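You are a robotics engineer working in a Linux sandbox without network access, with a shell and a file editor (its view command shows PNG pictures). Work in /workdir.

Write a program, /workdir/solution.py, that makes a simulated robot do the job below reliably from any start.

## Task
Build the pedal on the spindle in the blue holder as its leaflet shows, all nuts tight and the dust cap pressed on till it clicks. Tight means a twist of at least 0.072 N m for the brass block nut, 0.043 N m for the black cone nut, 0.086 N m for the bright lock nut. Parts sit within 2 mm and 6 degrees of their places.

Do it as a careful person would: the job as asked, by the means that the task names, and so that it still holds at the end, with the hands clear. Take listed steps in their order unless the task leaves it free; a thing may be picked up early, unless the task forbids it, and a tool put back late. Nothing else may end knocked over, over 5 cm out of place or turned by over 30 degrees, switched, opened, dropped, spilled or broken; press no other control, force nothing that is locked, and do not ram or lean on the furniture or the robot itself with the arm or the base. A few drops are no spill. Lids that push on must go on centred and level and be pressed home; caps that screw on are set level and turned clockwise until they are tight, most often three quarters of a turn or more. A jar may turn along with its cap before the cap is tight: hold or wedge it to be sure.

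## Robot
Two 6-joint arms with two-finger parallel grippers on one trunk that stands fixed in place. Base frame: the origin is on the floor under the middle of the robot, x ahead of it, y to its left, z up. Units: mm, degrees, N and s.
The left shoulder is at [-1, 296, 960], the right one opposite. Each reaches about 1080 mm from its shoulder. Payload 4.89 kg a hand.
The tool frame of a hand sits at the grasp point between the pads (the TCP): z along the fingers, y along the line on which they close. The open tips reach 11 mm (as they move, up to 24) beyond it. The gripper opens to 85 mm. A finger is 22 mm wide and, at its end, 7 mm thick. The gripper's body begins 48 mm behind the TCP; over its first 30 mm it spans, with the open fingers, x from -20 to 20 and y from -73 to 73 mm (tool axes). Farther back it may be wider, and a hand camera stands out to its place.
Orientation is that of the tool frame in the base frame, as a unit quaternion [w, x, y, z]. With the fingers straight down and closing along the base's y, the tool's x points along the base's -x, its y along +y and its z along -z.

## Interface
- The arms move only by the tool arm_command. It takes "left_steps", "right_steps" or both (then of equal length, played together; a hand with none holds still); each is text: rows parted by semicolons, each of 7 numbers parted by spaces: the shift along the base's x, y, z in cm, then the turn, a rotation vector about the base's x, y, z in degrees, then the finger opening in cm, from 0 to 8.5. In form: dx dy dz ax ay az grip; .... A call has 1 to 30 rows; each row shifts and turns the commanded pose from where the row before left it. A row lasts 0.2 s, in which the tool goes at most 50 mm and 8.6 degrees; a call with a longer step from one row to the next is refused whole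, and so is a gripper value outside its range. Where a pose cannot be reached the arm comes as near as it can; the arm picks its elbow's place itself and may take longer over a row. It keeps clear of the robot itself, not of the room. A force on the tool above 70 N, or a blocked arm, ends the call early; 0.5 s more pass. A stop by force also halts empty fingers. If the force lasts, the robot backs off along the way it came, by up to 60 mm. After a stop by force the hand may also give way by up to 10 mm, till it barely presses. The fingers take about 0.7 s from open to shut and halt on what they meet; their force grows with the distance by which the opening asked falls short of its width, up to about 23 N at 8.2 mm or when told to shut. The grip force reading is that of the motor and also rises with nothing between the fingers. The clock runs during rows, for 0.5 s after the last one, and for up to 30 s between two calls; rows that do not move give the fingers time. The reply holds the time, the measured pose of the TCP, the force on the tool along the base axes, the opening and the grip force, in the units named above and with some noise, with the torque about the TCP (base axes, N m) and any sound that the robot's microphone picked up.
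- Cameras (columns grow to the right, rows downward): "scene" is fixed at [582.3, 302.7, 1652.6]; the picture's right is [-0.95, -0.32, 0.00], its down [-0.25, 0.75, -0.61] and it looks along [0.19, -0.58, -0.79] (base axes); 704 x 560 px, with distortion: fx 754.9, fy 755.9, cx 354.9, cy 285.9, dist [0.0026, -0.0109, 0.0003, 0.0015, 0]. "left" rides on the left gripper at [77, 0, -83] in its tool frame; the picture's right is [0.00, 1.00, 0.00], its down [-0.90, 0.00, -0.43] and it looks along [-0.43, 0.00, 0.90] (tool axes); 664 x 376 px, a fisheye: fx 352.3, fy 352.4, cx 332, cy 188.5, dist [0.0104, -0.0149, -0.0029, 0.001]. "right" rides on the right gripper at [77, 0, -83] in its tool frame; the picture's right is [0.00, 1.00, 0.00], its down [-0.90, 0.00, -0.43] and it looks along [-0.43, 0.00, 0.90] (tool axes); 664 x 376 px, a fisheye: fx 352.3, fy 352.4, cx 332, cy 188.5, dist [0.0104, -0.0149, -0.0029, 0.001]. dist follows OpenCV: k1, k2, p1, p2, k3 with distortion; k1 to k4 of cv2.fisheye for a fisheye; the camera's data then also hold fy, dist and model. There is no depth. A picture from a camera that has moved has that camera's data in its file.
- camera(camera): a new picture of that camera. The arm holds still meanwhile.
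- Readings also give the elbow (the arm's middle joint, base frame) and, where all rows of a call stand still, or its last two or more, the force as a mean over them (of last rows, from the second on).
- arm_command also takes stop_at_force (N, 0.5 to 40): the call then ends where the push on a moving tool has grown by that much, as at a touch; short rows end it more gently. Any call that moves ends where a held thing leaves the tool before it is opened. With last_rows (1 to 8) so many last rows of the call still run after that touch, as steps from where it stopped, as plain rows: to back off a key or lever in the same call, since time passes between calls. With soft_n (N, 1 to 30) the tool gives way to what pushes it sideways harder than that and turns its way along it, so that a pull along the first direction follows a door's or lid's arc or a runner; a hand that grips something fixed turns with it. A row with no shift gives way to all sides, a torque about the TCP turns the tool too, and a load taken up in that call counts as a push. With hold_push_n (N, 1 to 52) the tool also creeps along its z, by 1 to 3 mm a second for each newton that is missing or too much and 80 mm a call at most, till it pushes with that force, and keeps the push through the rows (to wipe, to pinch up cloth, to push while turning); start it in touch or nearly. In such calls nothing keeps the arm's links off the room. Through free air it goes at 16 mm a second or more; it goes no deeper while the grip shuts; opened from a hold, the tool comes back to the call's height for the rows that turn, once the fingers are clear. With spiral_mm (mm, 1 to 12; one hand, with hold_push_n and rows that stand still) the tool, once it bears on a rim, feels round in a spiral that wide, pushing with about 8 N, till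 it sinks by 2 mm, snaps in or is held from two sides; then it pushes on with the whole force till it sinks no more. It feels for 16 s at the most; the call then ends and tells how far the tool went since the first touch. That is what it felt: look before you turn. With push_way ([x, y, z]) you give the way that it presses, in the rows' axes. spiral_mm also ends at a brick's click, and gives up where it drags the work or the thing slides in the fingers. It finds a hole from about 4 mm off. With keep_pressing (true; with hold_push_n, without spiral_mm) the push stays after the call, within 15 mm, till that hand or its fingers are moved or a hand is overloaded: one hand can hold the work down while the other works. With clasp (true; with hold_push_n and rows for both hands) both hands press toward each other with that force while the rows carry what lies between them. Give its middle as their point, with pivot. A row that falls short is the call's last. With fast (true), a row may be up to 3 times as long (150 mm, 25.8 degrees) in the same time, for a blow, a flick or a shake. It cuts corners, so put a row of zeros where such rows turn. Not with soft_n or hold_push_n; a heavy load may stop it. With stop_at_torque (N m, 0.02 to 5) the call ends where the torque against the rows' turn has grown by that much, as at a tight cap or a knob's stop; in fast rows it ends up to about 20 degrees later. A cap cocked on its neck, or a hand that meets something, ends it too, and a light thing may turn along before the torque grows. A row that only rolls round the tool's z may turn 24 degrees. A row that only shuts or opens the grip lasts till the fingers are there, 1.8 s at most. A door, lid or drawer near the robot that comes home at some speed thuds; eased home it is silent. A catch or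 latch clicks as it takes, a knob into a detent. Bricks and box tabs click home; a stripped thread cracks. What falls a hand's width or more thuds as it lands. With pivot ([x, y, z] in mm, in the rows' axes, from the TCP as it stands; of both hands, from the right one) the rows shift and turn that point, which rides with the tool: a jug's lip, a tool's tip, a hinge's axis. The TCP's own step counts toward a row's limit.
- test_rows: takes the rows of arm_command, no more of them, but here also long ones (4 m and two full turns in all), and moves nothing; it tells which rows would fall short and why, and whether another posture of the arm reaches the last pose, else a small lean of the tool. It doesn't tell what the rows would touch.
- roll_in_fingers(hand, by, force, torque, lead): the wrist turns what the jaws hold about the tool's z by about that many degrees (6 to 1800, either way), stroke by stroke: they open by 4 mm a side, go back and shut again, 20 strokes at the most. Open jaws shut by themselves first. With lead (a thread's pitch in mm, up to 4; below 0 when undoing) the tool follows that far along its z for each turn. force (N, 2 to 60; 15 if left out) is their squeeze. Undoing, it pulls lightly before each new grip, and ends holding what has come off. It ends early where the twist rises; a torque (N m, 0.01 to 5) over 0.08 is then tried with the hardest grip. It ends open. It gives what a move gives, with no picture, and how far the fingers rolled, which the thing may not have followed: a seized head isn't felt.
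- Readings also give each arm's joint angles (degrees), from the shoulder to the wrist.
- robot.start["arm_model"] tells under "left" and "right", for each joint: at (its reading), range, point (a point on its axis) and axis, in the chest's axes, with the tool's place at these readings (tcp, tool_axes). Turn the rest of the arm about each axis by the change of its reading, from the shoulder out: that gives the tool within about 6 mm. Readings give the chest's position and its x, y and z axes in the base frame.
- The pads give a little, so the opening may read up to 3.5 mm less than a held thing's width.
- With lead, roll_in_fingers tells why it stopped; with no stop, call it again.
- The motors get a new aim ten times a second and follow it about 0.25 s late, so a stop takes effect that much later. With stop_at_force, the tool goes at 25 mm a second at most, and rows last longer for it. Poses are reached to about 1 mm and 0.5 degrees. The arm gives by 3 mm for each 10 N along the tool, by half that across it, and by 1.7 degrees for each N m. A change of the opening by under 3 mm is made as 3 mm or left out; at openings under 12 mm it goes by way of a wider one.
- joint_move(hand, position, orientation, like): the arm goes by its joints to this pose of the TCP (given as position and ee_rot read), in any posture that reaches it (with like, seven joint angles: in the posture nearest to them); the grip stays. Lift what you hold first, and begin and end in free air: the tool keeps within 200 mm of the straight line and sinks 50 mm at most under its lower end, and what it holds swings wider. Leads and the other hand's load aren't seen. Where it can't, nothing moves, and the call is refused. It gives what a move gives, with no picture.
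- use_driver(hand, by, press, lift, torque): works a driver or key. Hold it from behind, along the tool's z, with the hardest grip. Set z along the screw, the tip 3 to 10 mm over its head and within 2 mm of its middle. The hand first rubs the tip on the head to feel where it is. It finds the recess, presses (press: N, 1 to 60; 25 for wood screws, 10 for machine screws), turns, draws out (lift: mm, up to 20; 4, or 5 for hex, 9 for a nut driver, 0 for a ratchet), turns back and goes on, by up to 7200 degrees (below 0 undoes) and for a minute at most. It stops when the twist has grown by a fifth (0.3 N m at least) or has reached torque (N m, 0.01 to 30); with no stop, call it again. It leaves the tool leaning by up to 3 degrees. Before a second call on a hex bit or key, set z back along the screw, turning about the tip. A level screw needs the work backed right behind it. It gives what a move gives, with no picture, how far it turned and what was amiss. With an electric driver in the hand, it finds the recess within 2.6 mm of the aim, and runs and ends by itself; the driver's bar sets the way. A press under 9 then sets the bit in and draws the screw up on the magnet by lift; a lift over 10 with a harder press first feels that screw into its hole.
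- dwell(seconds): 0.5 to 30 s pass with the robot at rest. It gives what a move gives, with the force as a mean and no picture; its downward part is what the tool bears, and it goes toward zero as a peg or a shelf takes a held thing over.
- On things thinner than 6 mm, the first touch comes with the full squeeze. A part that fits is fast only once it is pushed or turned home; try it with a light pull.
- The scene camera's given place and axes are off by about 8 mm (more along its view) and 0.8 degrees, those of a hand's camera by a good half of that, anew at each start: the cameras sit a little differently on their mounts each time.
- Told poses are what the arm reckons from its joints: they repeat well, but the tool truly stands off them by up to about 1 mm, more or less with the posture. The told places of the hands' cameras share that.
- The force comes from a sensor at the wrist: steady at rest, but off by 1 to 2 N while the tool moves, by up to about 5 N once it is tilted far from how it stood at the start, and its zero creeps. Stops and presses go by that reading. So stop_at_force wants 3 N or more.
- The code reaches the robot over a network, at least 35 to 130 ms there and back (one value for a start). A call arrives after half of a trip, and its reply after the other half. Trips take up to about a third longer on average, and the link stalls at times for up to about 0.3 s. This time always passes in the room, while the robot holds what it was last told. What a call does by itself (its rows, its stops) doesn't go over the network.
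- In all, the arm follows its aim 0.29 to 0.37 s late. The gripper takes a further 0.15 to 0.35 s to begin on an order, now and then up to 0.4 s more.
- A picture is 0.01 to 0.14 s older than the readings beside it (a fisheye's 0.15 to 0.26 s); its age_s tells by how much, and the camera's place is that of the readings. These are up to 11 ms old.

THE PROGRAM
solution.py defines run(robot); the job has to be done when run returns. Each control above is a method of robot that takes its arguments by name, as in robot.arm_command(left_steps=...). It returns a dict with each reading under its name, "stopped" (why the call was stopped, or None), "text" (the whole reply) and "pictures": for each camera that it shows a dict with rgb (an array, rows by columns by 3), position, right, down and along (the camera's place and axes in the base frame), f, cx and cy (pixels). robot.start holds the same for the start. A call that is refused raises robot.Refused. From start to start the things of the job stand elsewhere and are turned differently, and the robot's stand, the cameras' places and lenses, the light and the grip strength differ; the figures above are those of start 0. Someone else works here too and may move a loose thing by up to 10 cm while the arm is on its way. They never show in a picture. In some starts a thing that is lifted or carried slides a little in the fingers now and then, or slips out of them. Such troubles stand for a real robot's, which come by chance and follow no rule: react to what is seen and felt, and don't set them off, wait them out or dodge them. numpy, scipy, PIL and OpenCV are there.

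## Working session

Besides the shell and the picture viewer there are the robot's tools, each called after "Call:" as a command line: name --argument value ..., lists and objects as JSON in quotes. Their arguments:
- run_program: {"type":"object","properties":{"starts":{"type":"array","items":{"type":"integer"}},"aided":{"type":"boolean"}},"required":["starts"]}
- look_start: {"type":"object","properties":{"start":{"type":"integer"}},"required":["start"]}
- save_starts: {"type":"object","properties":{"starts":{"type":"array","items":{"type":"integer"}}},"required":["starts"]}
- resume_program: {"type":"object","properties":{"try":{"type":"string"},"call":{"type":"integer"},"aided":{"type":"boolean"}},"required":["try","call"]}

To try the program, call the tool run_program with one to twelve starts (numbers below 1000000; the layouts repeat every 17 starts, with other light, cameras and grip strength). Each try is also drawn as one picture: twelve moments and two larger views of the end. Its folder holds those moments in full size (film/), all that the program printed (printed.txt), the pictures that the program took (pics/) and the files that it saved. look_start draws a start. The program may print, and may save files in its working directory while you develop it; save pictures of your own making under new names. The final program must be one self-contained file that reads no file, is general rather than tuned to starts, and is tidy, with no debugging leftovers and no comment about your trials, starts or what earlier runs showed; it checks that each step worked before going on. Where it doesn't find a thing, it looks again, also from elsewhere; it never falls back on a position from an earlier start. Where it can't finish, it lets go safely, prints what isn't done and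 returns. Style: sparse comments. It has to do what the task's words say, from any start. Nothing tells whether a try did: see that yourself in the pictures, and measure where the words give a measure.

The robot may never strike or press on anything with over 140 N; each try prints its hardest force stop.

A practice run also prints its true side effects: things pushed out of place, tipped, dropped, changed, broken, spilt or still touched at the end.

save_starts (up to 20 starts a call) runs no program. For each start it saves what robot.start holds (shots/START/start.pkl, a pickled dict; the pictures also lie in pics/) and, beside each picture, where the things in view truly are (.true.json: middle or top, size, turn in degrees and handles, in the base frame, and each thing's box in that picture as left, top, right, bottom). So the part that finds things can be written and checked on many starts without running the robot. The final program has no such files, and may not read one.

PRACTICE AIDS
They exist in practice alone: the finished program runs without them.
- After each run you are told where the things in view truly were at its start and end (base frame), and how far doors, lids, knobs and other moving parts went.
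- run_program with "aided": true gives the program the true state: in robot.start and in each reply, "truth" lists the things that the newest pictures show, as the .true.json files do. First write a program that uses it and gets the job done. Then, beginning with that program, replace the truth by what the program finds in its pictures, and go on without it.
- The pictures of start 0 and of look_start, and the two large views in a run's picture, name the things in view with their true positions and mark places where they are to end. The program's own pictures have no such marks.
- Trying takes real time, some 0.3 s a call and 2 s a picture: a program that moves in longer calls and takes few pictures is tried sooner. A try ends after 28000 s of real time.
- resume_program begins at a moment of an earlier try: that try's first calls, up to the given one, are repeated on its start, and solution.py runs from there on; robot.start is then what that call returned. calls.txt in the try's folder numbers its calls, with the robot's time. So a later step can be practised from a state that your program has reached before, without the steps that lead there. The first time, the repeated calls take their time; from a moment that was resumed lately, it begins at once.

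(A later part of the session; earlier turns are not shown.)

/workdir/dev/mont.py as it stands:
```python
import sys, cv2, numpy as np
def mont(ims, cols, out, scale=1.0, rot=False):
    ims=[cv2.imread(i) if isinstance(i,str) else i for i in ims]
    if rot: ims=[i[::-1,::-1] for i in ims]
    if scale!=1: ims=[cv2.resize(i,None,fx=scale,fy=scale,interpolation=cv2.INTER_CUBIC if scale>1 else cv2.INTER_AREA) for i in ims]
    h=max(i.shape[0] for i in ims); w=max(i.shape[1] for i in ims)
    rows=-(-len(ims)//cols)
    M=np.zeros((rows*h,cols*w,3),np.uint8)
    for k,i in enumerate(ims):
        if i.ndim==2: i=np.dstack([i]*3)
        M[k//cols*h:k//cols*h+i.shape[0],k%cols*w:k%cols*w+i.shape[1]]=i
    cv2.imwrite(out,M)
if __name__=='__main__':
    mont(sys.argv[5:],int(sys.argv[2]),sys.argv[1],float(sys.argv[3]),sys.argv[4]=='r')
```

```bash
cd /workdir; cat runs/023_start0/printed.txt | cut -c1-220 | head -120; ls runs/023_start0 | head -80
```

```text
== cup2
  choose upper cup (1.0, (22, 10.1, 4, -35), 88, 32, array([0., 0., 1.]))
  pre upper cup [ 0.2 -1.2  0. ] 0.35
  width 22.4 22 [0.79 0.11 0.66] [-0.89 -1.39 -0.74]
  inhand [0.51 0.54 0.  ] [0. 0.] 0.34 [0.03 0.44 4.3 ] [-4.3 -0. ] 0.37
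  rod [ 0.82 -0.51] 0.41
  lower 118.2 end 117.8 [-0.27  0.32] [-0.6 -0.6 -0.6]
  probe upper cup 0.2 [-0.5 -0.9  0.1]
CK cup2 call 799 1264.4
== cage2
  choose ball cage (5.1, (16.4, 1.8, 4, -43), -167, 26.4, array([0., 0., 1.]))
  pre ball cage [0.47 0.54 0.  ] 0.75
  width 16.3 16.4 [-0.36  0.19 -0.18] [-0.5   0.92 -0.28]
  inhand [-0.08  0.55 -0.  ] [0. 0.] 0.53 [-0.06  0.56 -1.28] [ 1.3 -0. ] 0.5
  rod [ 0.17 -0.59] 0.47
  lower 128.3 end 129.4 [-0.76  0.  ] [-0.4 -1.3  2.2]
  probe ball cage 0.2 [-0.6 -1.   0.2]
CK cage2 call 829 1327.7
== cone
  choose cone nut (0.1, (13, 6.5, 4.8, -35), 103, 23, array([0., 0., 1.]))
  pre cone nut [-0.26  0.77  0.  ] 0.73
  width 13.3 13 [ 0.1  -0.18  1.  ] [-0.51 -0.48 -0.46]
  inhand [-1.07  0.48  0.  ] [0. 0.] 0.5 [-0.75  0.82 -4.18] [3.3 0. ] 0.67
  rod [-0.  1.] 0.73
  lower 140.7 end 131.0 [ 0.06 -0.77] [-1.3 -0.4 -0.4]
   found 4 [-0.8  0. ] -4.3
  lower 129.4 end 131.0 [ 0.16 -0.17] [ 0.9 -3.  -0.2]
   nut [-0.48 -0.83  2.31] -1.4 0.57
  stroke 0 z 130.8 dz -0.9 313 False 12.8 [ 0.8 -2.4  2.4] -0.04 -0.05
   nut [0.23 0.24 0.2 ] -1.9 0.58
  stroke 1 z 130.2 dz -0.7 298 False 12.8 [-0.1  0.3  2.8] -0.05 -0.05
  stroke 2 z 129.4 dz -0.6 299 False 13.3 [ 0.8 -1.9  1.9] -0.06 -0.04
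  stroke 3 z 128.6 dz -0.8 300 False 12.8 [ 0.5 -2.1  2.4] -0.05 -0.05
   nut [ 0.01  0.02 -0.23] -1.4 0.52
  stroke 4 z 128.1 dz -0.4 84 True 12.8 [-0.3  0.3  0.4] -0.06 -0.08
   nut [0.29 0.11 0.1 ] -0.0 0.49
  twist [0.02 0.01 0.04 0.01 0.01 0.02 0.02 0.02 0.02 0.02] 12.8
  stroke 5 z 127.4 dz -0.8 276 False 12.8 [-3.9 -0.9  1.6] -0.07 -0.04
  stroke 6 z 126.8 dz -0.7 240 False 12.8 [-0.2  0.4  3. ] -0.05 -0.04
   nut [ 0.17 -0.04  0.18] -0.5 0.49
  twist [ 0.01  0.    0.    0.    0.    0.   -0.01  0.    0.   -0.01] 12.8
  stroke 7 z 126.3 dz -0.7 239 False 12.8 [-3.9 -0.9  3.2] -0.05 -0.05
  stroke 8 z 126.0 dz -0.5 98 True 12.8 [-0.1  0.2  0.1] -0.05 -0.13
   nut [-0.34 -0.04  0.17] 1.2 0.52
  twist [0.   0.06 0.07] 13.3
  seat cone nut [ 0.66  0.02 -0.27] -6.9 0.61
  frame [0.55 0.48] -0.1 0.44 [1.72 0.57]
CK cone call 1011 1586.3
== washer
  choose washer (0.7, (15.8, 1, 4, -35), 88, 25.8, array([0., 0., 1.]))
  pre washer [0.23 0.4  0.  ] 0.91
  width 16.0 15.8 [ 0.32 -0.1   0.82] [-0.77 -0.79  0.54]
  inhand [0.19 0.74 0.  ] [0. 0.] 0.66 [ 0.3   0.82 -1.81] [-4.2 -0. ] 0.7
  rod [0.21 0.99] 0.73
  lower 135.7 end 136.0 [-0.33 -0.53] [-1.3 -0.8  1.8]
  probe washer 1.8 [-0.8 -0.4  0. ]
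  probe washer 1.7 [-0.7  0.1  0.2]
CK washer call 1041 1638.1
== lock
  choose lock nut (0.1, (12, 4.5, 4.2, -35), 103, 22, array([0., 0., 1.]))
  pre lock nut [0.11 0.26 0.  ] 0.82
  width 12.1 12 [-0.16  0.57 -0.1 ] [-0.65 -0.44 -0.63]
  inhand [0.05 0.85 0.01] [0. 0.] 0.43 [-0.07  0.68  2.94] [-2.7 -0. ] 0.45
  rod [0.5  0.64] 0.67
  lower 143.6 end 140.0 [-0.32 -0.56] [-0.5 -0.4 -1. ]
   found 11 [-1.29  0.94] -2.5
  lower 145.9 end 140.0 [ 0.17 -1.1 ] [ 2.  -2.6 -1.3]
   found 1 [0.8 0. ] -2.4
  lower 144.9 end 140.0 [-0.13 -0.6 ] [-3.3 -3.4  0.5]
Trying again: the lock nut has left the fingers
  !! 1109 ['stopped in row 2 (right hand): the held thing left the tool; the commanded pose is now the measured one']
  dropped [([1028.0, 44.0, 746.0], 0.34), ([1017.0, -97.0, 741.0], 0.18), ([711.0, 34.0, 743.0], 0.44), ([812.0, -303.0, 773.0], 0.26), ([991.0, -482.0, 747.0], 0.22), ([730.0, -2.0, 755.0], 0.2), ([746.0, -537.0, 747.0]
  inspect lock nut [710.79  34.18 743.62] [ 0.13 -0.29  0.3 ] tilt 87.1 [0.23] 0.23
  inspect lock nut [1028.05   43.32  746.75] [ 0.4  -0.27  0.44] tilt 88.4 [0.34] 0.34
  inspect lock nut [ 747.01 -536.17  746.87] [0.57 1.24 0.  ] tilt 73.8 [0.31] 0.31
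  inspect lock nut [ 816.21 -303.74  776.05] [ 4.56 -1.07  2.74] tilt 83.3 [0.25] 0.25
  dropped [([1025.0, 45.0, 749.0], 0.36), ([1014.0, -95.0, 745.0], 0.23), ([989.0, 34.0, 744.0], 0.38), ([901.0, -502.0, 750.0], 0.2), ([854.0, -317.0, 749.0], 0.27), ([698.0, 1.0, 751.0], 0.27), ([711.0, 34.0, 744.0], 0
Trying again: the arm fell short of its goal
Trying again: the arm fell short of its goal
Trying again: the arm fell short of its goal
Trying again: the arm fell short of its goal
Trying again: the arm fell short of its goal
Trying again: the arm fell short of its goal
Trying again: the arm fell short of its goal
Trying again: the arm fell short of its goal
Traceback (most recent call last):
  File "solution.py", line 1909, in run
    print('==',n); w.do(step); save(w,n)
                   ~~~~^^^^^^
  File "solution.py", line 1837, in do
    raise Hopeless('the %s could not be fitted' % step.name)
<run_path>.Hopeless: the lock nut could not be fitted
calls.txt
ck_cage2.n
ck_cage2.pkl
ck_cone.n
ck_cone.pkl
ck_cup2.n
ck_cup2.pkl
ck_washer.n
ck_washer.pkl
film
film.png
log.txt
ov_001.png
ov_002.png
ov_003.png
ov_004.png
ov_005.png
ov_006.png
ov_007.png
ov_008.png
ov_009.png
ov_010.png
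ov_011.png
ov_012.png
ov_013.png
ov_014.png
ov_015.png
ov_016.png
ov_017.png
ov_018.png
ov_019.png
ov_020.png
ov_021.png
ov_022.png
ov_023.png
ov_024.png
ov_025.png
ov_026.png
ov_027.png
ov_028.png
ov_029.png
ov_030.png
ov_031.png
pics
printed.txt
solution.py
```

View /workdir/runs/023_start0/film.png

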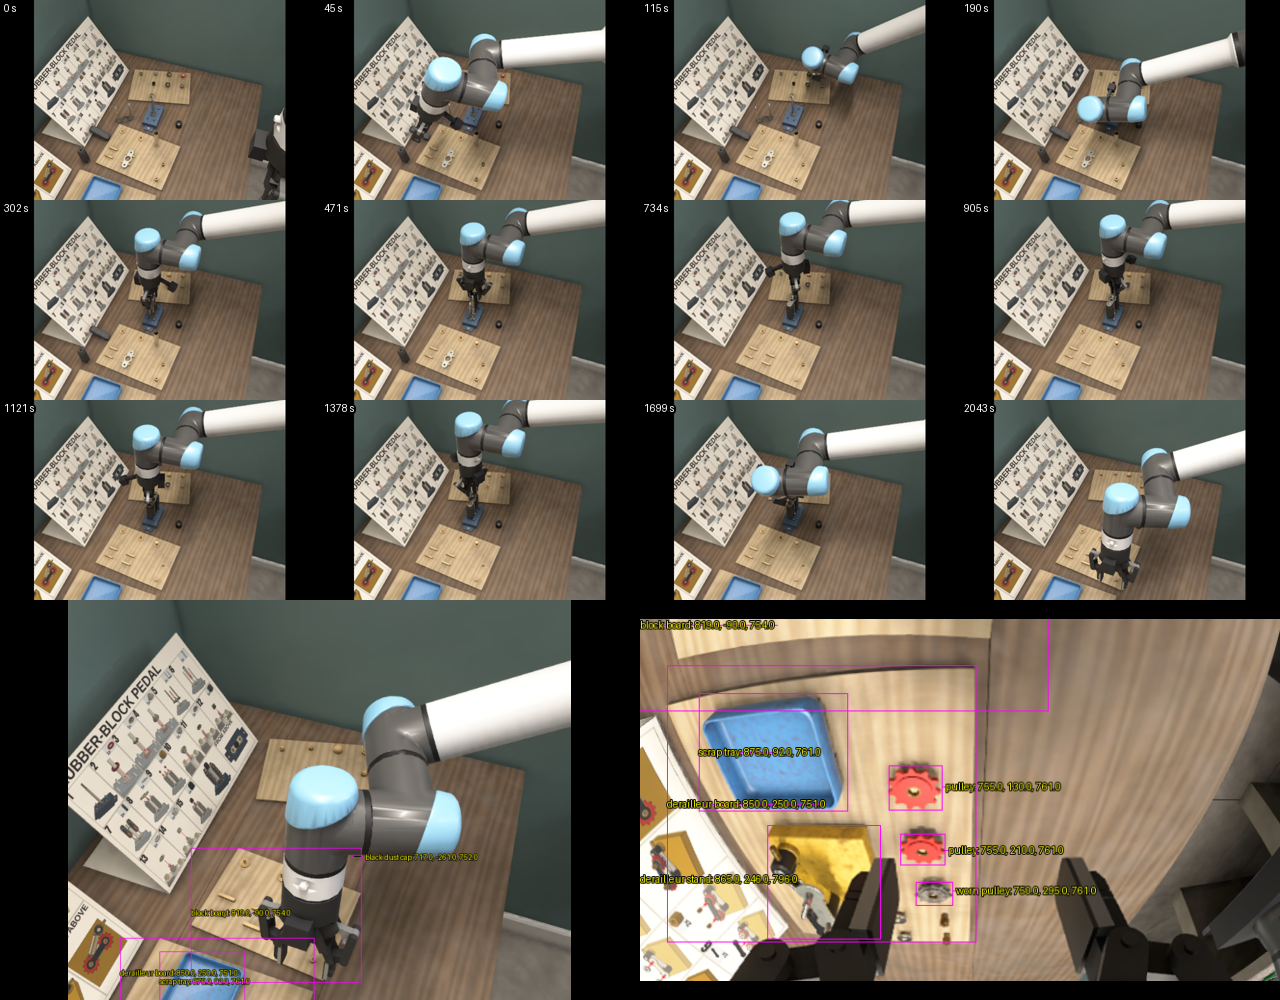

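```bash
cd /workdir && python dev/mont.py pics/m.png 4 1 n $(ls runs/023_start0/ov_*.png | sed -n 1,12p) && python dev/mont.py pics/m2.png 4 1 n $(ls runs/023_start0/ov_*.png | sed -n 13,24p); awk '$1>=1041 && $1<=1112' runs/023_start0/log.txt | cut -c1-260
```

```text
1041 1638.1 arm_command {'right_steps': '4 rows -0.1471 0.5596 0.8156 0.0000 0.0000 0.0000 2.2800;'} -> p [817.4, -236.6, 942.1] w 23.1 F [-0.4, -0.7, -1.1] M [-0.07, -0.04, -0.07] | None | {}
1042 1639.3 arm_command {'right_steps': '1 rows 0.0000 0.0000 0.0000 0.0000 0.0000 0.0000 2.2000'} -> p [817.5, -236.6, 941.9] w 23.1 F [-0.51, -0.64, -0.89] M [-0.04, -0.05, -0.05] | None | {}
1043 1643.4 arm_command {'right_steps': '16 rows 0.0584 0.0518 0.0075 -0.1332 0.4215 0.0280 2.2000;'} -> p [955.4, -457.1, 827.8] w 23.1 F [-0.4, -0.6, -0.5] M [-0.01, -0.02, -0.05] | None | {}
1044 1644.5 arm_command {'right_steps': '1 rows 0.0000 0.0000 0.0000 0.0000 0.0000 0.0000 2.2000'} -> p [955.3, -457.2, 828.0] w 23.1 F [-0.55, -0.59, -0.53] M [0.0, -0.06, -0.03] | None | {}
1046 1647.0 arm_command {'right_steps': '8 rows 0.0007 0.0154 -0.4525 -0.0084 -0.0550 -0.0065 2.20', 'stop_at_force': 6} -> p [955.2, -454.8, 792.1] w 23.1 F [-0.6, -0.5, -0.4] M [-0.01, -0.05, -0.05] | None | {}
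1047 1648.9 arm_command {'right_steps': '6 rows 0.0026 -0.0195 -0.1133 -0.0544 0.0078 -0.0052 2.20', 'stop_at_force': 6} -> p [955.8, -456.4, 785.8] w 23.1 F [-0.8, -0.2, -0.8] M [-0.08, -0.05, -0.04] | None | {}
1048 1650.2 arm_command {'right_steps': '3 rows -0.0147 0.0144 -0.1000 0.0608 0.0347 -0.0108 2.200', 'stop_at_force': 6} -> p [955.2, -455.4, 782.7] w 23.1 F [-0.6, -0.4, -0.8] M [-0.04, -0.07, -0.06] | None | {}
1049 1651.6 arm_command {'right_steps': '1 rows 0.0000 0.0000 0.0000 0.0000 0.0000 0.0000 0.3000'} -> p [955.2, -455.4, 782.7] w 12.1 F [-0.65, -0.45, -0.67] M [-0.02, -0.08, -0.04] | None | {}
1050 1652.7 arm_command {'right_steps': '2 rows 0.0000 0.0000 0.0000 0.0000 0.0000 0.0000 0.3000; '} -> p [955.2, -455.4, 782.7] w 12.1 F [-0.65, -0.44, -0.63] M [-0.05, -0.08, -0.05] | None | {}
1051 1654.2 arm_command {'right_steps': '4 rows 0.0000 0.0000 0.2500 0.0000 0.0000 0.0000 0.3000; ', 'stop_at_force': 20} -> p [955.2, -455.5, 792.5] w 12.1 F [-0.5, -0.7, -1.1] M [-0.02, -0.03, -0.06] | None | {}
1052 1656.0 arm_command {'right_steps': '5 rows 0.0000 0.0000 1.0000 0.0000 0.0000 0.0000 0.3000; '} -> p [955.4, -455.6, 842.8] w 12.1 F [-0.8, -0.2, -1.2] M [-0.1, -0.08, -0.04] | None | {}
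1053 1660.5 arm_command {'right_steps': '15 rows 0.0127 0.0044 2.4283 0.0153 0.0105 0.0498 0.3000; '} -> p [824.1, -229.1, 920.5] w 12.1 F [-0.7, -0.4, -0.4] M [-0.01, -0.05, -0.03] | None | {}
1054 1661.4 arm_command {'right_steps': '1 rows 0.0000 0.0000 0.0000 0.0000 0.0000 0.0000 0.3000'} -> p [824.3, -229.5, 920.7] w 12.1 F [-0.68, -0.65, -0.55] M [-0.01, -0.08, -0.02] | None | {}
1056 1662.6 arm_command {'right_steps': '1 rows 0.1419 -2.7643 0.0000 0.0288 -0.4144 0.2758 0.3000'} -> p [825.7, -256.8, 920.8] w 12.1 F [-0.4, -0.3, -0.5] M [-0.05, -0.02, -0.07] | None | {}
1057 1663.5 arm_command {'right_steps': '1 rows 0.0019 -0.0343 -0.3100 -0.1256 0.0490 0.1289 0.300', 'stop_at_force': 3.5} -> p [825.6, -256.9, 917.7] w 12.1 F [-0.8, -0.3, -0.5] M [-0.04, -0.08, -0.03] | None | {}
1058 1664.7 arm_command {'right_steps': '2 rows 0.0119 -0.0243 -0.4016 -0.1256 0.0565 -0.3837 0.30', 'stop_at_force': 3.5} -> p [826.0, -257.8, 913.6] w 12.1 F [-0.5, -0.4, -0.6] M [-0.03, -0.03, -0.05] | None | {}
1059 1666.2 arm_command {'right_steps': '8 rows -0.0281 0.0657 -0.1215 -0.1256 0.0490 0.1289 0.300', 'stop_at_force': 3.5} -> p [825.4, -257.7, 909.3] w 12.1 F [-0.5, -0.4, -1.0] M [-0.06, -0.05, -0.04] | stopped in row 5 (right hand): the force on the tool ch
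1060 1667.2 arm_command {'right_steps': '1 rows 0.0319 0.0557 0.2803 0.0289 0.0490 0.1288 0.3000'} -> p [825.5, -256.3, 913.7] w 12.1 F [-0.6, -0.4, -1.0] M [-0.07, -0.05, -0.04] | None | {}
1061 1669.0 arm_command {'right_steps': '7 rows 0.0219 -0.0843 -0.1215 -0.1256 0.0490 0.1289 0.300', 'stop_at_force': 3.5} -> p [825.5, -257.5, 908.9] w 12.1 F [-0.9, -1.0, 0.1] M [0.04, -0.01, -0.07] | stopped in row 6 (right hand): the force on the tool chan
1062 1669.9 arm_command {'right_steps': '1 rows 0.1019 0.0357 0.3203 0.0288 -0.4559 -0.3910 0.3000'} -> p [827.5, -257.0, 912.4] w 12.1 F [-0.6, -0.5, -0.8] M [-0.04, -0.06, -0.06] | None | {}
1063 1671.3 arm_command {'right_steps': '6 rows -0.0981 -0.0143 -0.1160 0.3623 0.2278 0.1570 0.300', 'stop_at_force': 3.5} -> p [826.3, -256.2, 911.8] w 12.1 F [-0.5, -0.6, -0.7] M [-0.04, -0.04, -0.04] | stopped in row 4 (right hand): the force on the tool ch
1064 1672.2 arm_command {'right_steps': '1 rows -0.0181 -0.0250 0.2785 -0.1256 0.0490 0.1289 0.300'} -> p [826.2, -256.4, 914.6] w 12.1 F [-0.4, -0.5, -1.1] M [-0.06, -0.04, -0.07] | None | {}
1065 1674.0 arm_command {'right_steps': '6 rows -0.0081 -0.0050 -0.1215 -0.1256 0.0490 0.1289 0.30', 'stop_at_force': 3.5} -> p [825.6, -256.8, 911.8] w 12.1 F [-0.8, -0.1, 0.1] M [-0.05, -0.07, -0.02] | stopped in row 5 (right hand): the force on the tool cha
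1066 1674.9 arm_command {'right_steps': '1 rows -0.0281 0.0350 0.2785 -0.1256 0.0565 -0.3837 0.300'} -> p [825.8, -256.4, 914.0] w 12.1 F [-0.6, -0.1, -1.5] M [-0.14, -0.05, -0.05] | None | {}
1067 1676.8 arm_command {'right_steps': '5 rows -0.0481 -0.0050 -0.1152 0.3869 -0.1546 0.0234 0.30', 'stop_at_force': 3.5} -> p [825.1, -257.6, 909.6] w 12.1 F [0.3, -0.9, -0.3] M [-0.07, 0.02, -0.08] | stopped in row 5 (right hand): the force on the tool chan
1068 1677.9 arm_command {'right_steps': '1 rows -0.0181 0.0457 0.4985 -0.1500 0.1789 0.0026 0.3000'} -> p [824.9, -256.5, 914.7] w 12.1 F [-0.5, -0.7, -0.6] M [-0.01, -0.01, -0.08] | None | {}
1069 1679.7 arm_command {'right_steps': '6 rows 0.0019 -0.0643 -0.1225 -0.2273 -0.1017 -0.0783 0.3', 'stop_at_force': 3.5} -> p [825.3, -257.4, 909.4] w 12.1 F [-0.2, -0.8, -0.6] M [-0.08, -0.03, -0.02] | stopped in row 6 (right hand): the force on the tool ch
1070 1680.8 arm_command {'right_steps': '1 rows 0.0019 -0.0436 0.5185 0.4393 -0.1018 -0.0783 0.300'} -> p [824.9, -256.9, 915.1] w 12.1 F [-0.4, -0.4, -1.3] M [-0.09, -0.01, -0.08] | None | {}
1071 1682.7 arm_command {'right_steps': '6 rows 0.0419 -0.0936 -0.1230 -0.2273 0.2562 -0.0219 0.30', 'stop_at_force': 3.5} -> p [825.3, -257.6, 909.8] w 12.1 F [-0.6, 0.1, -0.3] M [-0.11, -0.03, -0.04] | stopped in row 6 (right hand): the force on the tool cha
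1072 1683.8 arm_command {'right_steps': '1 rows 0.0819 -0.0236 0.4785 -0.0484 -0.2807 -0.1066 0.30'} -> p [826.7, -258.5, 915.0] w 12.1 F [-0.4, -0.6, -0.8] M [-0.04, -0.02, -0.07] | None | {}
1073 1685.5 arm_command {'right_steps': '6 rows -0.0581 0.0664 -0.1212 -0.0728 0.2486 0.4902 0.300', 'stop_at_force': 3.5} -> p [825.0, -257.6, 909.9] w 12.1 F [-0.6, -0.9, -0.5] M [-0.02, 0.02, -0.07] | stopped in row 6 (right hand): the force on the tool cha
1074 1686.5 arm_command {'right_steps': '1 rows 0.2319 0.0457 0.4685 0.1306 -0.2563 -0.0294 0.3000'} -> p [827.7, -256.6, 914.4] w 12.1 F [-0.2, -0.4, -0.6] M [-0.06, -0.01, -0.08] | None | {}
1075 1688.1 arm_command {'right_steps': '6 rows -0.0381 -0.0543 -0.1218 -0.1501 0.0245 0.0516 0.30', 'stop_at_force': 3.5} -> p [827.3, -257.8, 913.0] w 12.1 F [-0.4, -0.2, -0.6] M [-0.07, -0.01, -0.06] | stopped in row 5 (right hand): the force on the tool ch
1076 1689.0 arm_command {'right_steps': '1 rows -0.0286 0.1597 0.2783 -0.1256 0.1546 -0.0746 0.300'} -> p [826.3, -255.9, 915.6] w 12.1 F [-0.2, -0.5, -1.2] M [-0.06, 0.0, -0.07] | None | {}
1077 1690.9 arm_command {'right_steps': '6 rows 0.0714 -0.0303 -0.1132 0.5412 -0.2036 -0.1311 0.30', 'stop_at_force': 3.5} -> p [828.0, -256.5, 913.0] w 12.1 F [-0.2, -0.1, -0.6] M [-0.08, -0.02, -0.05] | stopped in row 6 (right hand): the force on the tool ch
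1078 1691.8 arm_command {'right_steps': '1 rows -0.1786 0.0879 0.2783 -0.3046 0.1791 0.0026 0.3000'} -> p [825.4, -255.2, 916.1] w 12.1 F [0.1, -0.2, -1.3] M [-0.13, 0.03, -0.11] | None | {}
1079 1693.5 arm_command {'right_steps': '6 rows 0.0814 -0.0421 -0.1227 -0.2029 0.2319 -0.0992 0.30', 'stop_at_force': 3.5} -> p [826.8, -255.4, 912.9] w 12.1 F [-0.8, -0.1, 0.4] M [-0.04, -0.03, -0.04] | stopped in row 5 (right hand): the force on the tool cha
1080 1694.5 arm_command {'right_steps': '1 rows -0.1575 -0.0221 0.2883 0.4393 -0.2562 -0.0294 0.30'} -> p [825.0, -256.2, 916.2] w 12.1 F [-0.2, -0.3, -0.9] M [-0.08, -0.02, -0.08] | None | {}
1081 1696.2 arm_command {'right_steps': '6 rows 0.0225 0.0579 -0.1237 -0.3046 0.1301 -0.1519 0.300', 'stop_at_force': 3.5} -> p [825.4, -255.0, 913.0] w 12.1 F [-0.2, -0.2, -0.2] M [-0.07, -0.02, -0.07] | stopped in row 5 (right hand): the force on the tool ch
1082 1697.1 arm_command {'right_steps': '1 rows -0.0975 -0.1203 0.2855 0.4393 -0.1582 0.2794 0.300'} -> p [824.5, -256.5, 916.0] w 12.1 F [-0.6, -0.2, -1.0] M [-0.1, -0.04, -0.09] | None | {}
1083 1699.0 arm_command {'right_steps': '6 rows -0.0075 0.0297 -0.1237 -0.3046 0.1301 -0.1519 0.30', 'stop_at_force': 3.5} -> p [825.2, -257.4, 910.6] w 12.1 F [0.9, -1.2, -2.3] M [-0.06, 0.03, -0.09] | stopped in row 6 (right hand): the force on the tool chan
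1084 1700.2 arm_command {'right_steps': '6 rows -0.0775 0.1197 -0.1203 -0.0729 -0.3125 0.3284 0.30', 'stop_at_force': 3.5} -> p [824.6, -257.3, 911.6] w 12.1 F [2.0, -2.6, -1.3] M [-0.17, -0.03, -0.09] | stopped in row 3 (right hand): the force on the tool cha
1085 1701.1 arm_command {'right_steps': '1 rows -0.0175 0.1097 0.2789 -0.0483 0.3862 -0.1481 0.300'} -> p [823.6, -254.3, 914.6] w 12.1 F [-0.2, -0.6, -0.9] M [-0.06, -0.01, -0.08] | None | {}
1086 1702.7 arm_command {'right_steps': '6 rows 0.0825 -0.1903 -0.1204 -0.0484 -0.1262 -0.1556 0.3', 'stop_at_force': 3.5} -> p [824.3, -255.5, 913.1] w 12.1 F [-0.4, -0.1, -0.3] M [-0.09, -0.05, -0.04] | stopped in row 5 (right hand): the force on the tool ch
1087 1703.7 arm_command {'right_steps': '1 rows 0.0925 -0.0703 0.2814 0.1060 -0.1262 -0.1556 0.300'} -> p [824.7, -256.6, 915.9] w 12.1 F [-0.2, -0.4, -0.8] M [-0.06, 0.03, -0.08] | None | {}
1088 1705.6 arm_command {'right_steps': '6 rows 0.0525 0.0397 -0.1204 -0.0484 -0.1337 0.3569 0.300', 'stop_at_force': 3.5} -> p [825.0, -257.0, 910.7] w 12.1 F [-0.1, -0.9, -0.3] M [-0.05, 0.01, -0.1] | stopped in row 6 (right hand): the force on the tool chan
1089 1706.6 arm_command {'right_steps': '6 rows 0.0225 0.0797 -0.1209 -0.0483 0.2317 -0.0991 0.300', 'stop_at_force': 3.5} -> p [825.1, -256.8, 910.6] w 12.1 F [-3.3, -3.4, 0.5] M [-0.17, 0.1, -0.12] | stopped in row 2 (right hand): the force on the tool chang
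1090 1707.6 arm_command {'right_steps': '1 rows 0.0125 0.0597 0.2823 0.2079 0.1299 -0.1519 0.3000'} -> p [825.3, -256.6, 912.6] w 12.1 F [-1.2, -5.4, -1.7] M [-0.18, 0.03, -0.1] | None | {}
1091 1709.0 arm_command {'right_steps': '5 rows -0.0075 0.0397 -0.1204 -0.0729 -0.2635 0.4828 0.30', 'stop_at_force': 3.5} -> p [825.4, -254.1, 913.6] w 12.1 F [-0.5, -0.8, -0.8] M [-0.02, -0.05, -0.04] | stopped in row 4 (right hand): the force on the tool ch
1092 1709.9 arm_command {'right_steps': '1 rows 0.0625 -0.2103 0.2823 0.2079 0.1299 -0.1519 0.3000'} -> p [826.1, -256.3, 916.4] w 12.1 F [-0.5, -0.5, -1.1] M [-0.08, -0.03, -0.08] | None | {}
1093 1711.8 arm_command {'right_steps': '6 rows -0.0075 0.0097 -0.1233 -0.3047 -0.1789 -0.0539 0.3', 'stop_at_force': 3.5} -> p [825.2, -256.5, 911.4] w 12.1 F [-0.2, -0.6, -1.0] M [-0.04, 0.03, -0.07] | stopped in row 6 (right hand): the force on the tool cha
1094 1712.7 arm_command {'right_steps': '1 rows 0.0425 0.0990 0.5023 0.2850 -0.1018 -0.0784 0.3000'} -> p [826.6, -254.9, 917.9] w 12.1 F [0.0, -0.3, -1.0] M [-0.08, 0.05, -0.12] | None | {}
1095 1714.3 arm_command {'right_steps': '5 rows -0.0975 -0.0610 -0.3998 0.0535 0.3336 -0.0464 0.30', 'stop_at_force': 3.5} -> p [825.0, -256.1, 911.5] w 12.1 F [-0.4, -0.6, -0.2] M [-0.05, 0.03, -0.08] | stopped in row 5 (right hand): the force on the tool cha
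1096 1715.4 arm_command {'right_steps': '1 rows -0.0175 0.0590 0.4923 -0.3046 0.0246 0.0516 0.3000'} -> p [825.0, -255.1, 916.5] w 12.1 F [-0.1, -0.8, -1.1] M [-0.03, 0.01, -0.11] | None | {}
1097 1717.2 arm_command {'right_steps': '6 rows -0.0175 -0.0410 -0.1168 0.2604 -0.0772 -0.0011 0.3', 'stop_at_force': 3.5} -> p [825.3, -256.0, 911.4] w 12.1 F [-0.1, -0.8, -0.1] M [-0.01, 0.01, -0.09] | stopped in row 6 (right hand): the force on the tool cha
1098 1718.3 arm_command {'right_steps': '1 rows -0.0875 -0.0203 0.5023 0.2079 -0.0246 -0.1029 0.30'} -> p [824.3, -256.3, 916.5] w 12.1 F [-0.2, -0.3, -1.0] M [-0.08, 0.0, -0.08] | None | {}
1099 1720.0 arm_command {'right_steps': '6 rows 0.0125 0.0097 -0.1230 -0.3047 -0.3334 -0.0048 0.30', 'stop_at_force': 3.5} -> p [824.7, -256.2, 912.0] w 12.1 F [0.6, -0.4, -0.1] M [-0.04, 0.02, -0.11] | stopped in row 6 (right hand): the force on the tool chan
1100 1721.1 arm_command {'right_steps': '1 rows 0.0125 -0.0696 0.4423 -0.0483 0.5897 -0.0427 0.300'} -> p [824.3, -256.5, 916.8] w 12.1 F [0.0, -0.6, -0.9] M [-0.05, 0.02, -0.1] | None | {}
1101 1722.3 arm_command {'right_steps': '4 rows 0.0525 -0.0396 -0.4012 -0.1501 -0.3333 -0.0049 0.3', 'stop_at_force': 3.5} -> p [825.2, -257.2, 914.5] w 12.1 F [-0.6, -0.7, 0.0] M [0.02, -0.04, -0.05] | stopped in row 3 (right hand): the force on the tool chan
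1102 1723.2 arm_command {'right_steps': '1 rows 0.0425 0.0304 0.2774 -0.2273 -0.0527 0.0761 0.3000'} -> p [825.0, -257.2, 917.3] w 12.1 F [-0.1, -0.2, -1.0] M [-0.1, 0.03, -0.1] | None | {}
1103 1724.6 arm_command {'right_steps': '3 rows 0.0625 0.0304 -0.3967 0.2851 0.0527 -0.1274 0.3000', 'stop_at_force': 3.5} -> p [825.1, -256.2, 912.4] w 12.1 F [-0.4, -1.0, -0.2] M [-0.02, 0.01, -0.08] | stopped in row 3 (right hand): the force on the tool cha
1104 1725.7 arm_command {'right_steps': '1 rows 0.1725 -0.0003 0.4874 0.3870 -0.0001 -0.0256 0.300'} -> p [827.9, -256.3, 917.4] w 12.1 F [-0.1, -0.3, -1.4] M [-0.11, 0.02, -0.09] | None | {}
1105 1726.9 arm_command {'right_steps': '3 rows -0.1075 0.0097 -0.4051 -0.4061 0.2807 0.0553 0.300', 'stop_at_force': 3.5} -> p [826.9, -256.6, 915.2] w 12.1 F [-0.6, -0.6, -0.1] M [-0.06, -0.03, -0.04] | stopped in row 3 (right hand): the force on the tool ch
1106 1727.8 arm_command {'right_steps': '1 rows -0.0381 0.1338 0.2778 -0.2274 -0.2561 -0.0294 0.30'} -> p [826.4, -254.5, 918.3] w 12.1 F [-0.4, -0.7, -0.8] M [-0.01, -0.03, -0.07] | None | {}
1107 1729.1 arm_command {'right_steps': '4 rows 0.0119 -0.0762 -0.3965 0.2850 -0.0528 0.0761 0.300', 'stop_at_force': 3.5} -> p [825.5, -255.3, 915.2] w 0.0 F [-0.3, 0.1, 2.8] M [-0.02, 0.04, -0.09] | stopped in row 3 (right hand): the force on the tool change
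1108 1730.3 arm_command {'right_steps': '2 rows 0.0000 0.0000 0.0000 0.0000 0.0000 0.0000 0.3000; '} -> p [825.7, -255.8, 915.1] w 0.0 F [-0.45, 0.6, 1.76] M [-0.01, 0.02, -0.09] | None | {}
1109 1731.3 arm_command {'right_steps': '2 rows 0.0000 0.0000 0.3278 0.0000 0.0000 0.0000 0.3000; ', 'stop_at_force': 15} -> p [825.7, -255.6, 920.9] w 0.0 F [-0.1, -0.6, -1.2] M [-0.07, 0.02, -0.12] | stopped in row 2 (right hand): the held thing left the too
1110 1733.2 arm_command {'right_steps': '6 rows -0.0014 0.2877 0.4089 0.0000 0.0000 0.0000 0.3000;', 'stop_at_force': 15} -> p [825.3, -238.1, 945.1] w 2.0 F [-0.1, -0.5, -0.9] M [-0.05, 0.01, -0.1] | None | {}
1111 1735.1 arm_command {'right_steps': '1 rows 0.0000 0.0000 0.0000 0.0000 0.0000 0.0000 8.5000'} -> p [825.3, -238.1, 945.1] w 85.2 F [-0.22, -0.66, -1.05] M [-0.05, 0.01, -0.1] | None | {}
1112 1739.6 arm_command {'right_steps': '18 rows -0.0317 0.0238 -0.0336 -0.0243 -0.0246 -0.0774 8.5'} -> p [533.8, -44.2, 959.0] w 85.2 F [0.2, 0.2, -0.1] M [-0.05, 0.01, -0.08] | None | {}
```

View /workdir/pics/m.png

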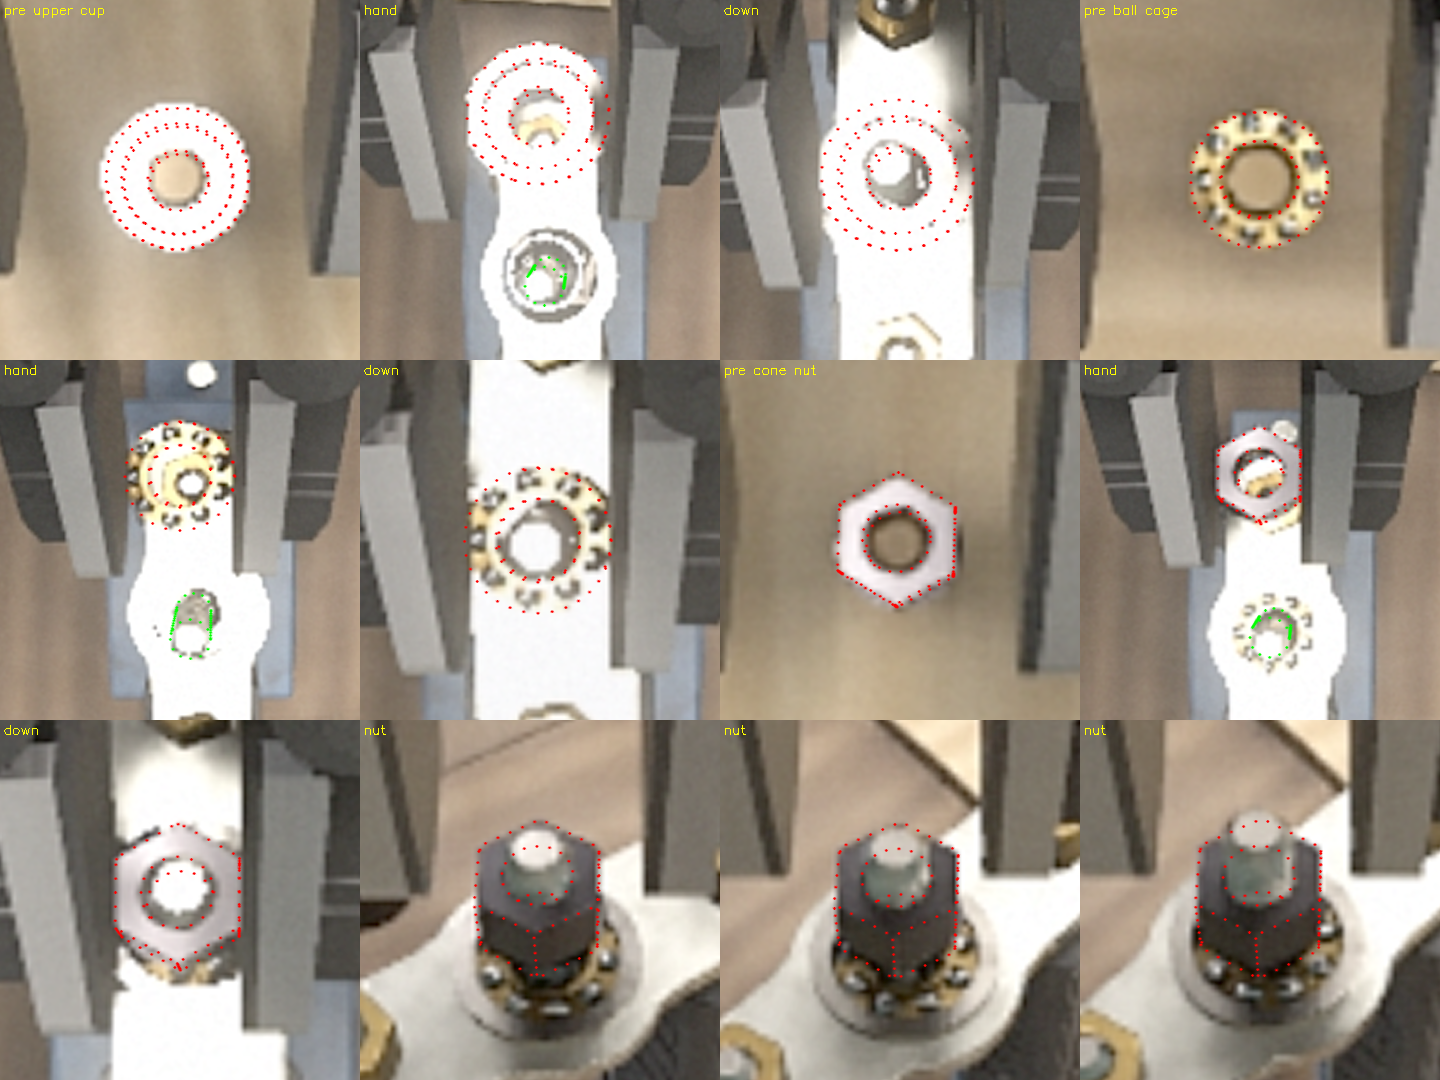

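View /workdir/pics/m2.png

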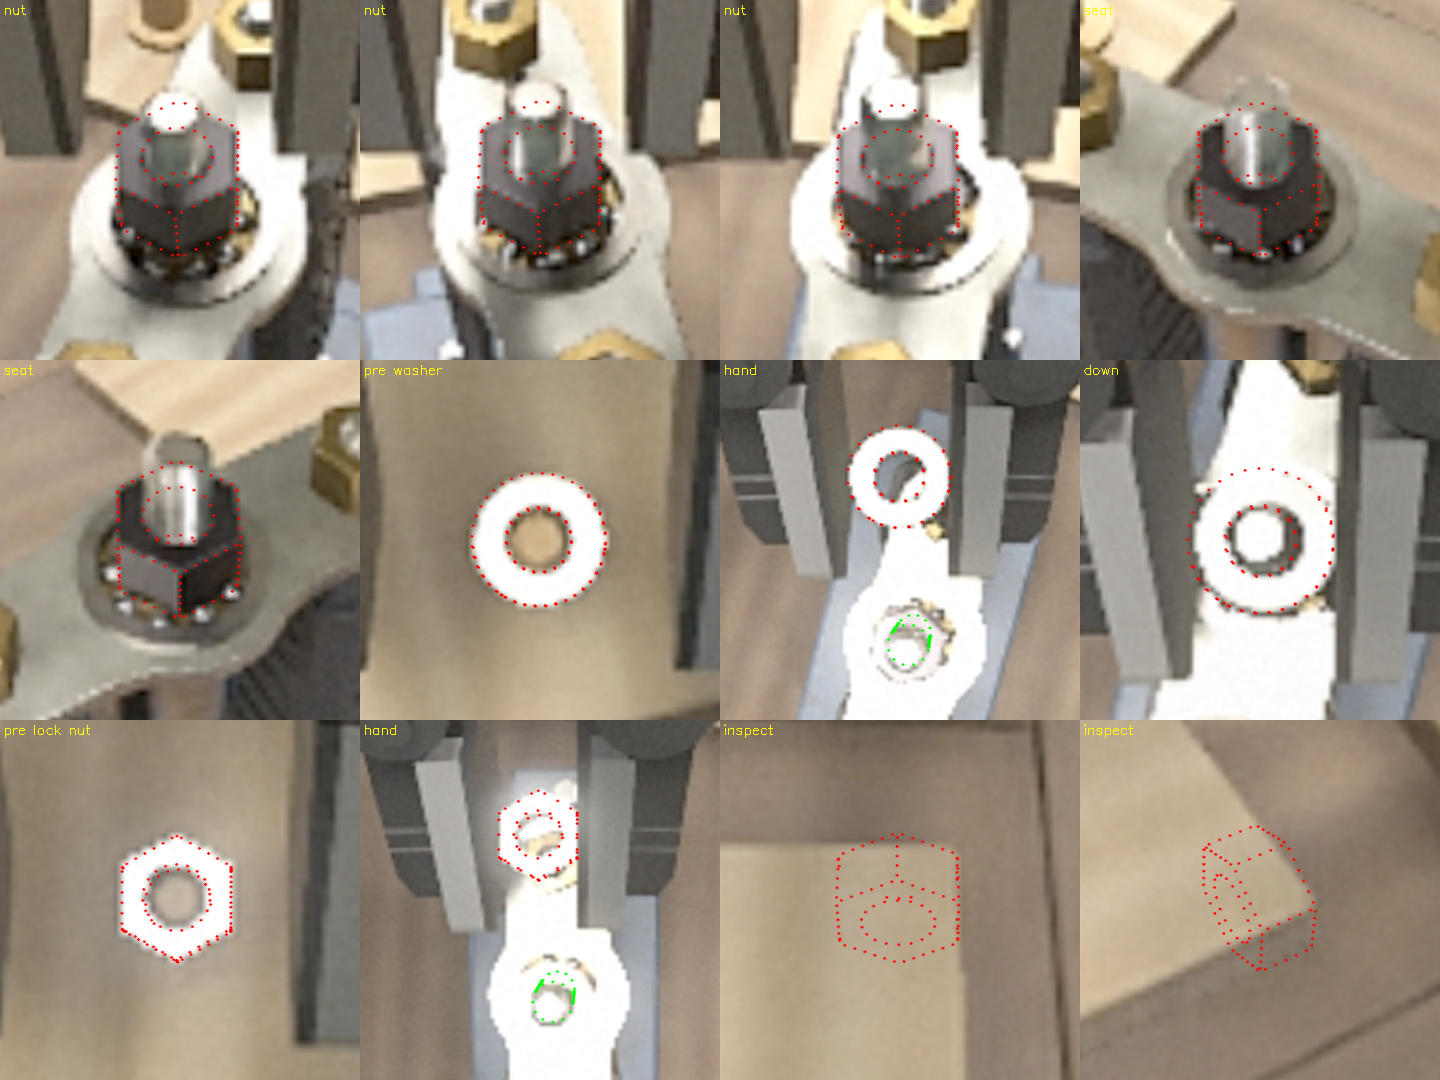

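```bash
cd /workdir && ls runs/023_start0/pics | grep png | sed -n 1,400p | awk -F_ '$1>=1040' | head -30 | tr '\n' ' '; cat dev/dv.py | head -70; cat dev/mont.py
```

```text
1055_right.png 1071_right.png 1074_right.png 1078_right.png 1089_right.png 1095_right.png 1109_right.png 1119_right.png 1179_right.png 1182_right.png 1185_right.png 1188_right.png 1191_right.png 1194_right.png 1197_right.png 1200_right.png 1203_right.png 1206_right.png 1209_right.png 1212_right.png 1215_right.png 1218_right.png 1222_right.png 1225_right.png 1228_right.png 1231_right.png 1235_right.png 1238_right.png 1241_right.png 1244_right.png import pickle, glob, json, sys, os, time
for f in sorted(glob.glob('/workdir/dev/p[0-9]*_*.py')): exec(compile(open(f).read(), f, 'exec'))
exec(compile(open('/workdir/dev/dbg.py').read(),'dbg.py','exec'))
from mont import mont
np.set_printoptions(precision=2, suppress=True, linewidth=170, legacy="1.25")
def truth(start):
    T={}
    for c in ['scene','left','right']:
        for t in json.load(open(f'/workdir/shots/{start%17}/pics/000_{c}.true.json'))['things']:
            T[(t['name'],tuple(t['centre']))]=t
    return list(T.values())
def raw_survey(start):
    D=pickle.load(open(sorted(glob.glob(f'/workdir/runs/*_start{start}/survey.pkl'))[-1],'rb'))
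    V=[View(v['pic'],v['w']) for v in D['views']]
    M=np.array([inv(pose(v['p'],v['R']))@w.told for v,w in zip(D['views'],V)])
    told=pose(M[:,:3,3].mean(0),Rot.from_matrix(M[:,:3,:3]).mean().as_matrix())
    return V,told,D
def mv_mount(start):
    fn=f'/workdir/dev/cache/mv{start}.pkl'; os.makedirs('/workdir/dev/cache',exist_ok=True)
    V,told,D=raw_survey(start)
    if not os.path.exists(fn):
        for v in V: v.mount(told,told)
        m=matched_rays(V); tools=np.array([v.tool for v in V])
        mk=lambda x: pose(told[:3,3]+x[:3],turn(x[3:6])@told[:3,:3])
        x=np.zeros(6)
        for lim,fs in ((20,2),(3,.4)):
            k=abs(epipolar_errors(tools@mk(x),m))<lim; mm=[c[k] for c in m]
            x=least_squares(lambda x: np.r_[epipolar_errors(tools@mk(x),mm),x[:3]/5,x[3:]/.5],x,loss='cauchy',f_scale=fs).x
        print(start,x,np.median(abs(epipolar_errors(tools@mk(x),mm))).round(2),k.sum())
        pickle.dump((mk(x),mm),open(fn,'wb'))
    M=pickle.load(open(fn,'rb'))[0]
    for v in V: v.mount(told,M)
    cast=colour_cast(V[:3],740)
    for v in V: v.colour-=cast
    return V,told,M
def ortho(views,o,a,b,ra,rb,s=4,agg=np.median):
    g=grid(np.arange(*ra,1/s),np.arange(*rb,1/s)); P=np.asarray(o)+g[...,:1]*a+g[...,1:]*b
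    L=[]
    for v in views:
        uv=v.px(P); c=sample(v.rgb.astype(np.float32),uv); c[sample(v.free,uv)<.9]=np.nan; L.append(c)
    import warnings; warnings.simplefilter('ignore')
    return np.nan_to_num(np.nanmedian(L,0))[:,:,::-1].astype(np.uint8)
def load_pic(f,told,M,opening=85.2):
    p=json.load(open(f[:-3]+'json')); p['rgb']=cv2.imread(f)[:,:,::-1].copy()
    return View(p,opening).mount(told,M)
def lab(im,ra,rb,s,step=5,g=.7):
    im=(255*(im/255.)**g).astype(np.uint8).copy()
    for a in np.arange(np.ceil(ra[0]/step)*step,ra[1],step):
        cv2.putText(im,'%g'%a,(0,int((a-ra[0])*s)+4),0,.4,(0,0,255))
        for b in np.arange(np.ceil(rb[0]/step)*step,rb[1],step): cv2.circle(im,(int((b-rb[0])*s),int((a-ra[0])*s)),1,(0,255,255),-1)
    for b in np.arange(np.ceil(rb[0]/step)*step,rb[1],step): cv2.putText(im,'%g'%b,(int((b-rb[0])*s)-6,12),0,.4,(0,0,255))
    return im
def side(v,o,ra,rb,s=8,step=5):
    d=unit((np.asarray(o)-v.eye)*[1,1,0])
    return lab(ortho([v],o,-Z,np.cross(d,Z),ra,rb,s),ra,rb,s,step)
def top(vs,o,yaw,ra,rb,s=8,step=5):
    return lab(ortho(vs,o,rz(yaw)@-X,rz(yaw)@-Y,ra,rb,s),ra,rb,s,step)
def hcat(ims,out):
    h=max(i.shape[0] for i in ims)
    M=np.hstack([np.pad(i,((0,h-i.shape[0]),(0,4),(0,0))) for i in ims])
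    if out: cv2.imwrite(out,M)
    return M
GOOD=(0,1,2,4,5,7,8,9,10,11,14,15,16)
def known_of(s):
    site,B=pickle.load(open(f'/workdir/dev/cache/site{s}.pkl','rb'))
    K=[(HOLDER,site@pose(R=rz(90)))]
    for (st,parts),T in zip(BOARDS,B): K+=[(BOARD,T),(st,T)]+[(sh,T@at) for _,sh,at in parts]
    return site,K
def ck(run,name): return restore(None,glob.glob(f'/workdir/runs/{run}*/ck_{name}.pkl')[0])
def pic(run,n,w,opening=None):
import sys, cv2, numpy as np
def mont(ims, cols, out, scale=1.0, rot=False):
    ims=[cv2.imread(i) if isinstance(i,str) else i for i in ims]
    if rot: ims=[i[::-1,::-1] for i in ims]
    if scale!=1: ims=[cv2.resize(i,None,fx=scale,fy=scale,interpolation=cv2.INTER_CUBIC if scale>1 else cv2.INTER_AREA) for i in ims]
    h=max(i.shape[0] for i in ims); w=max(i.shape[1] for i in ims)
    rows=-(-len(ims)//cols)
    M=np.zeros((rows*h,cols*w,3),np.uint8)
    for k,i in enumerate(ims):
        if i.ndim==2: i=np.dstack([i]*3)
        M[k//cols*h:k//cols*h+i.shape[0],k%cols*w:k%cols*w+i.shape[1]]=i
    cv2.imwrite(out,M)
if __name__=='__main__':
    mont(sys.argv[5:],int(sys.argv[2]),sys.argv[1],float(sys.argv[3]),sys.argv[4]=='r')
```

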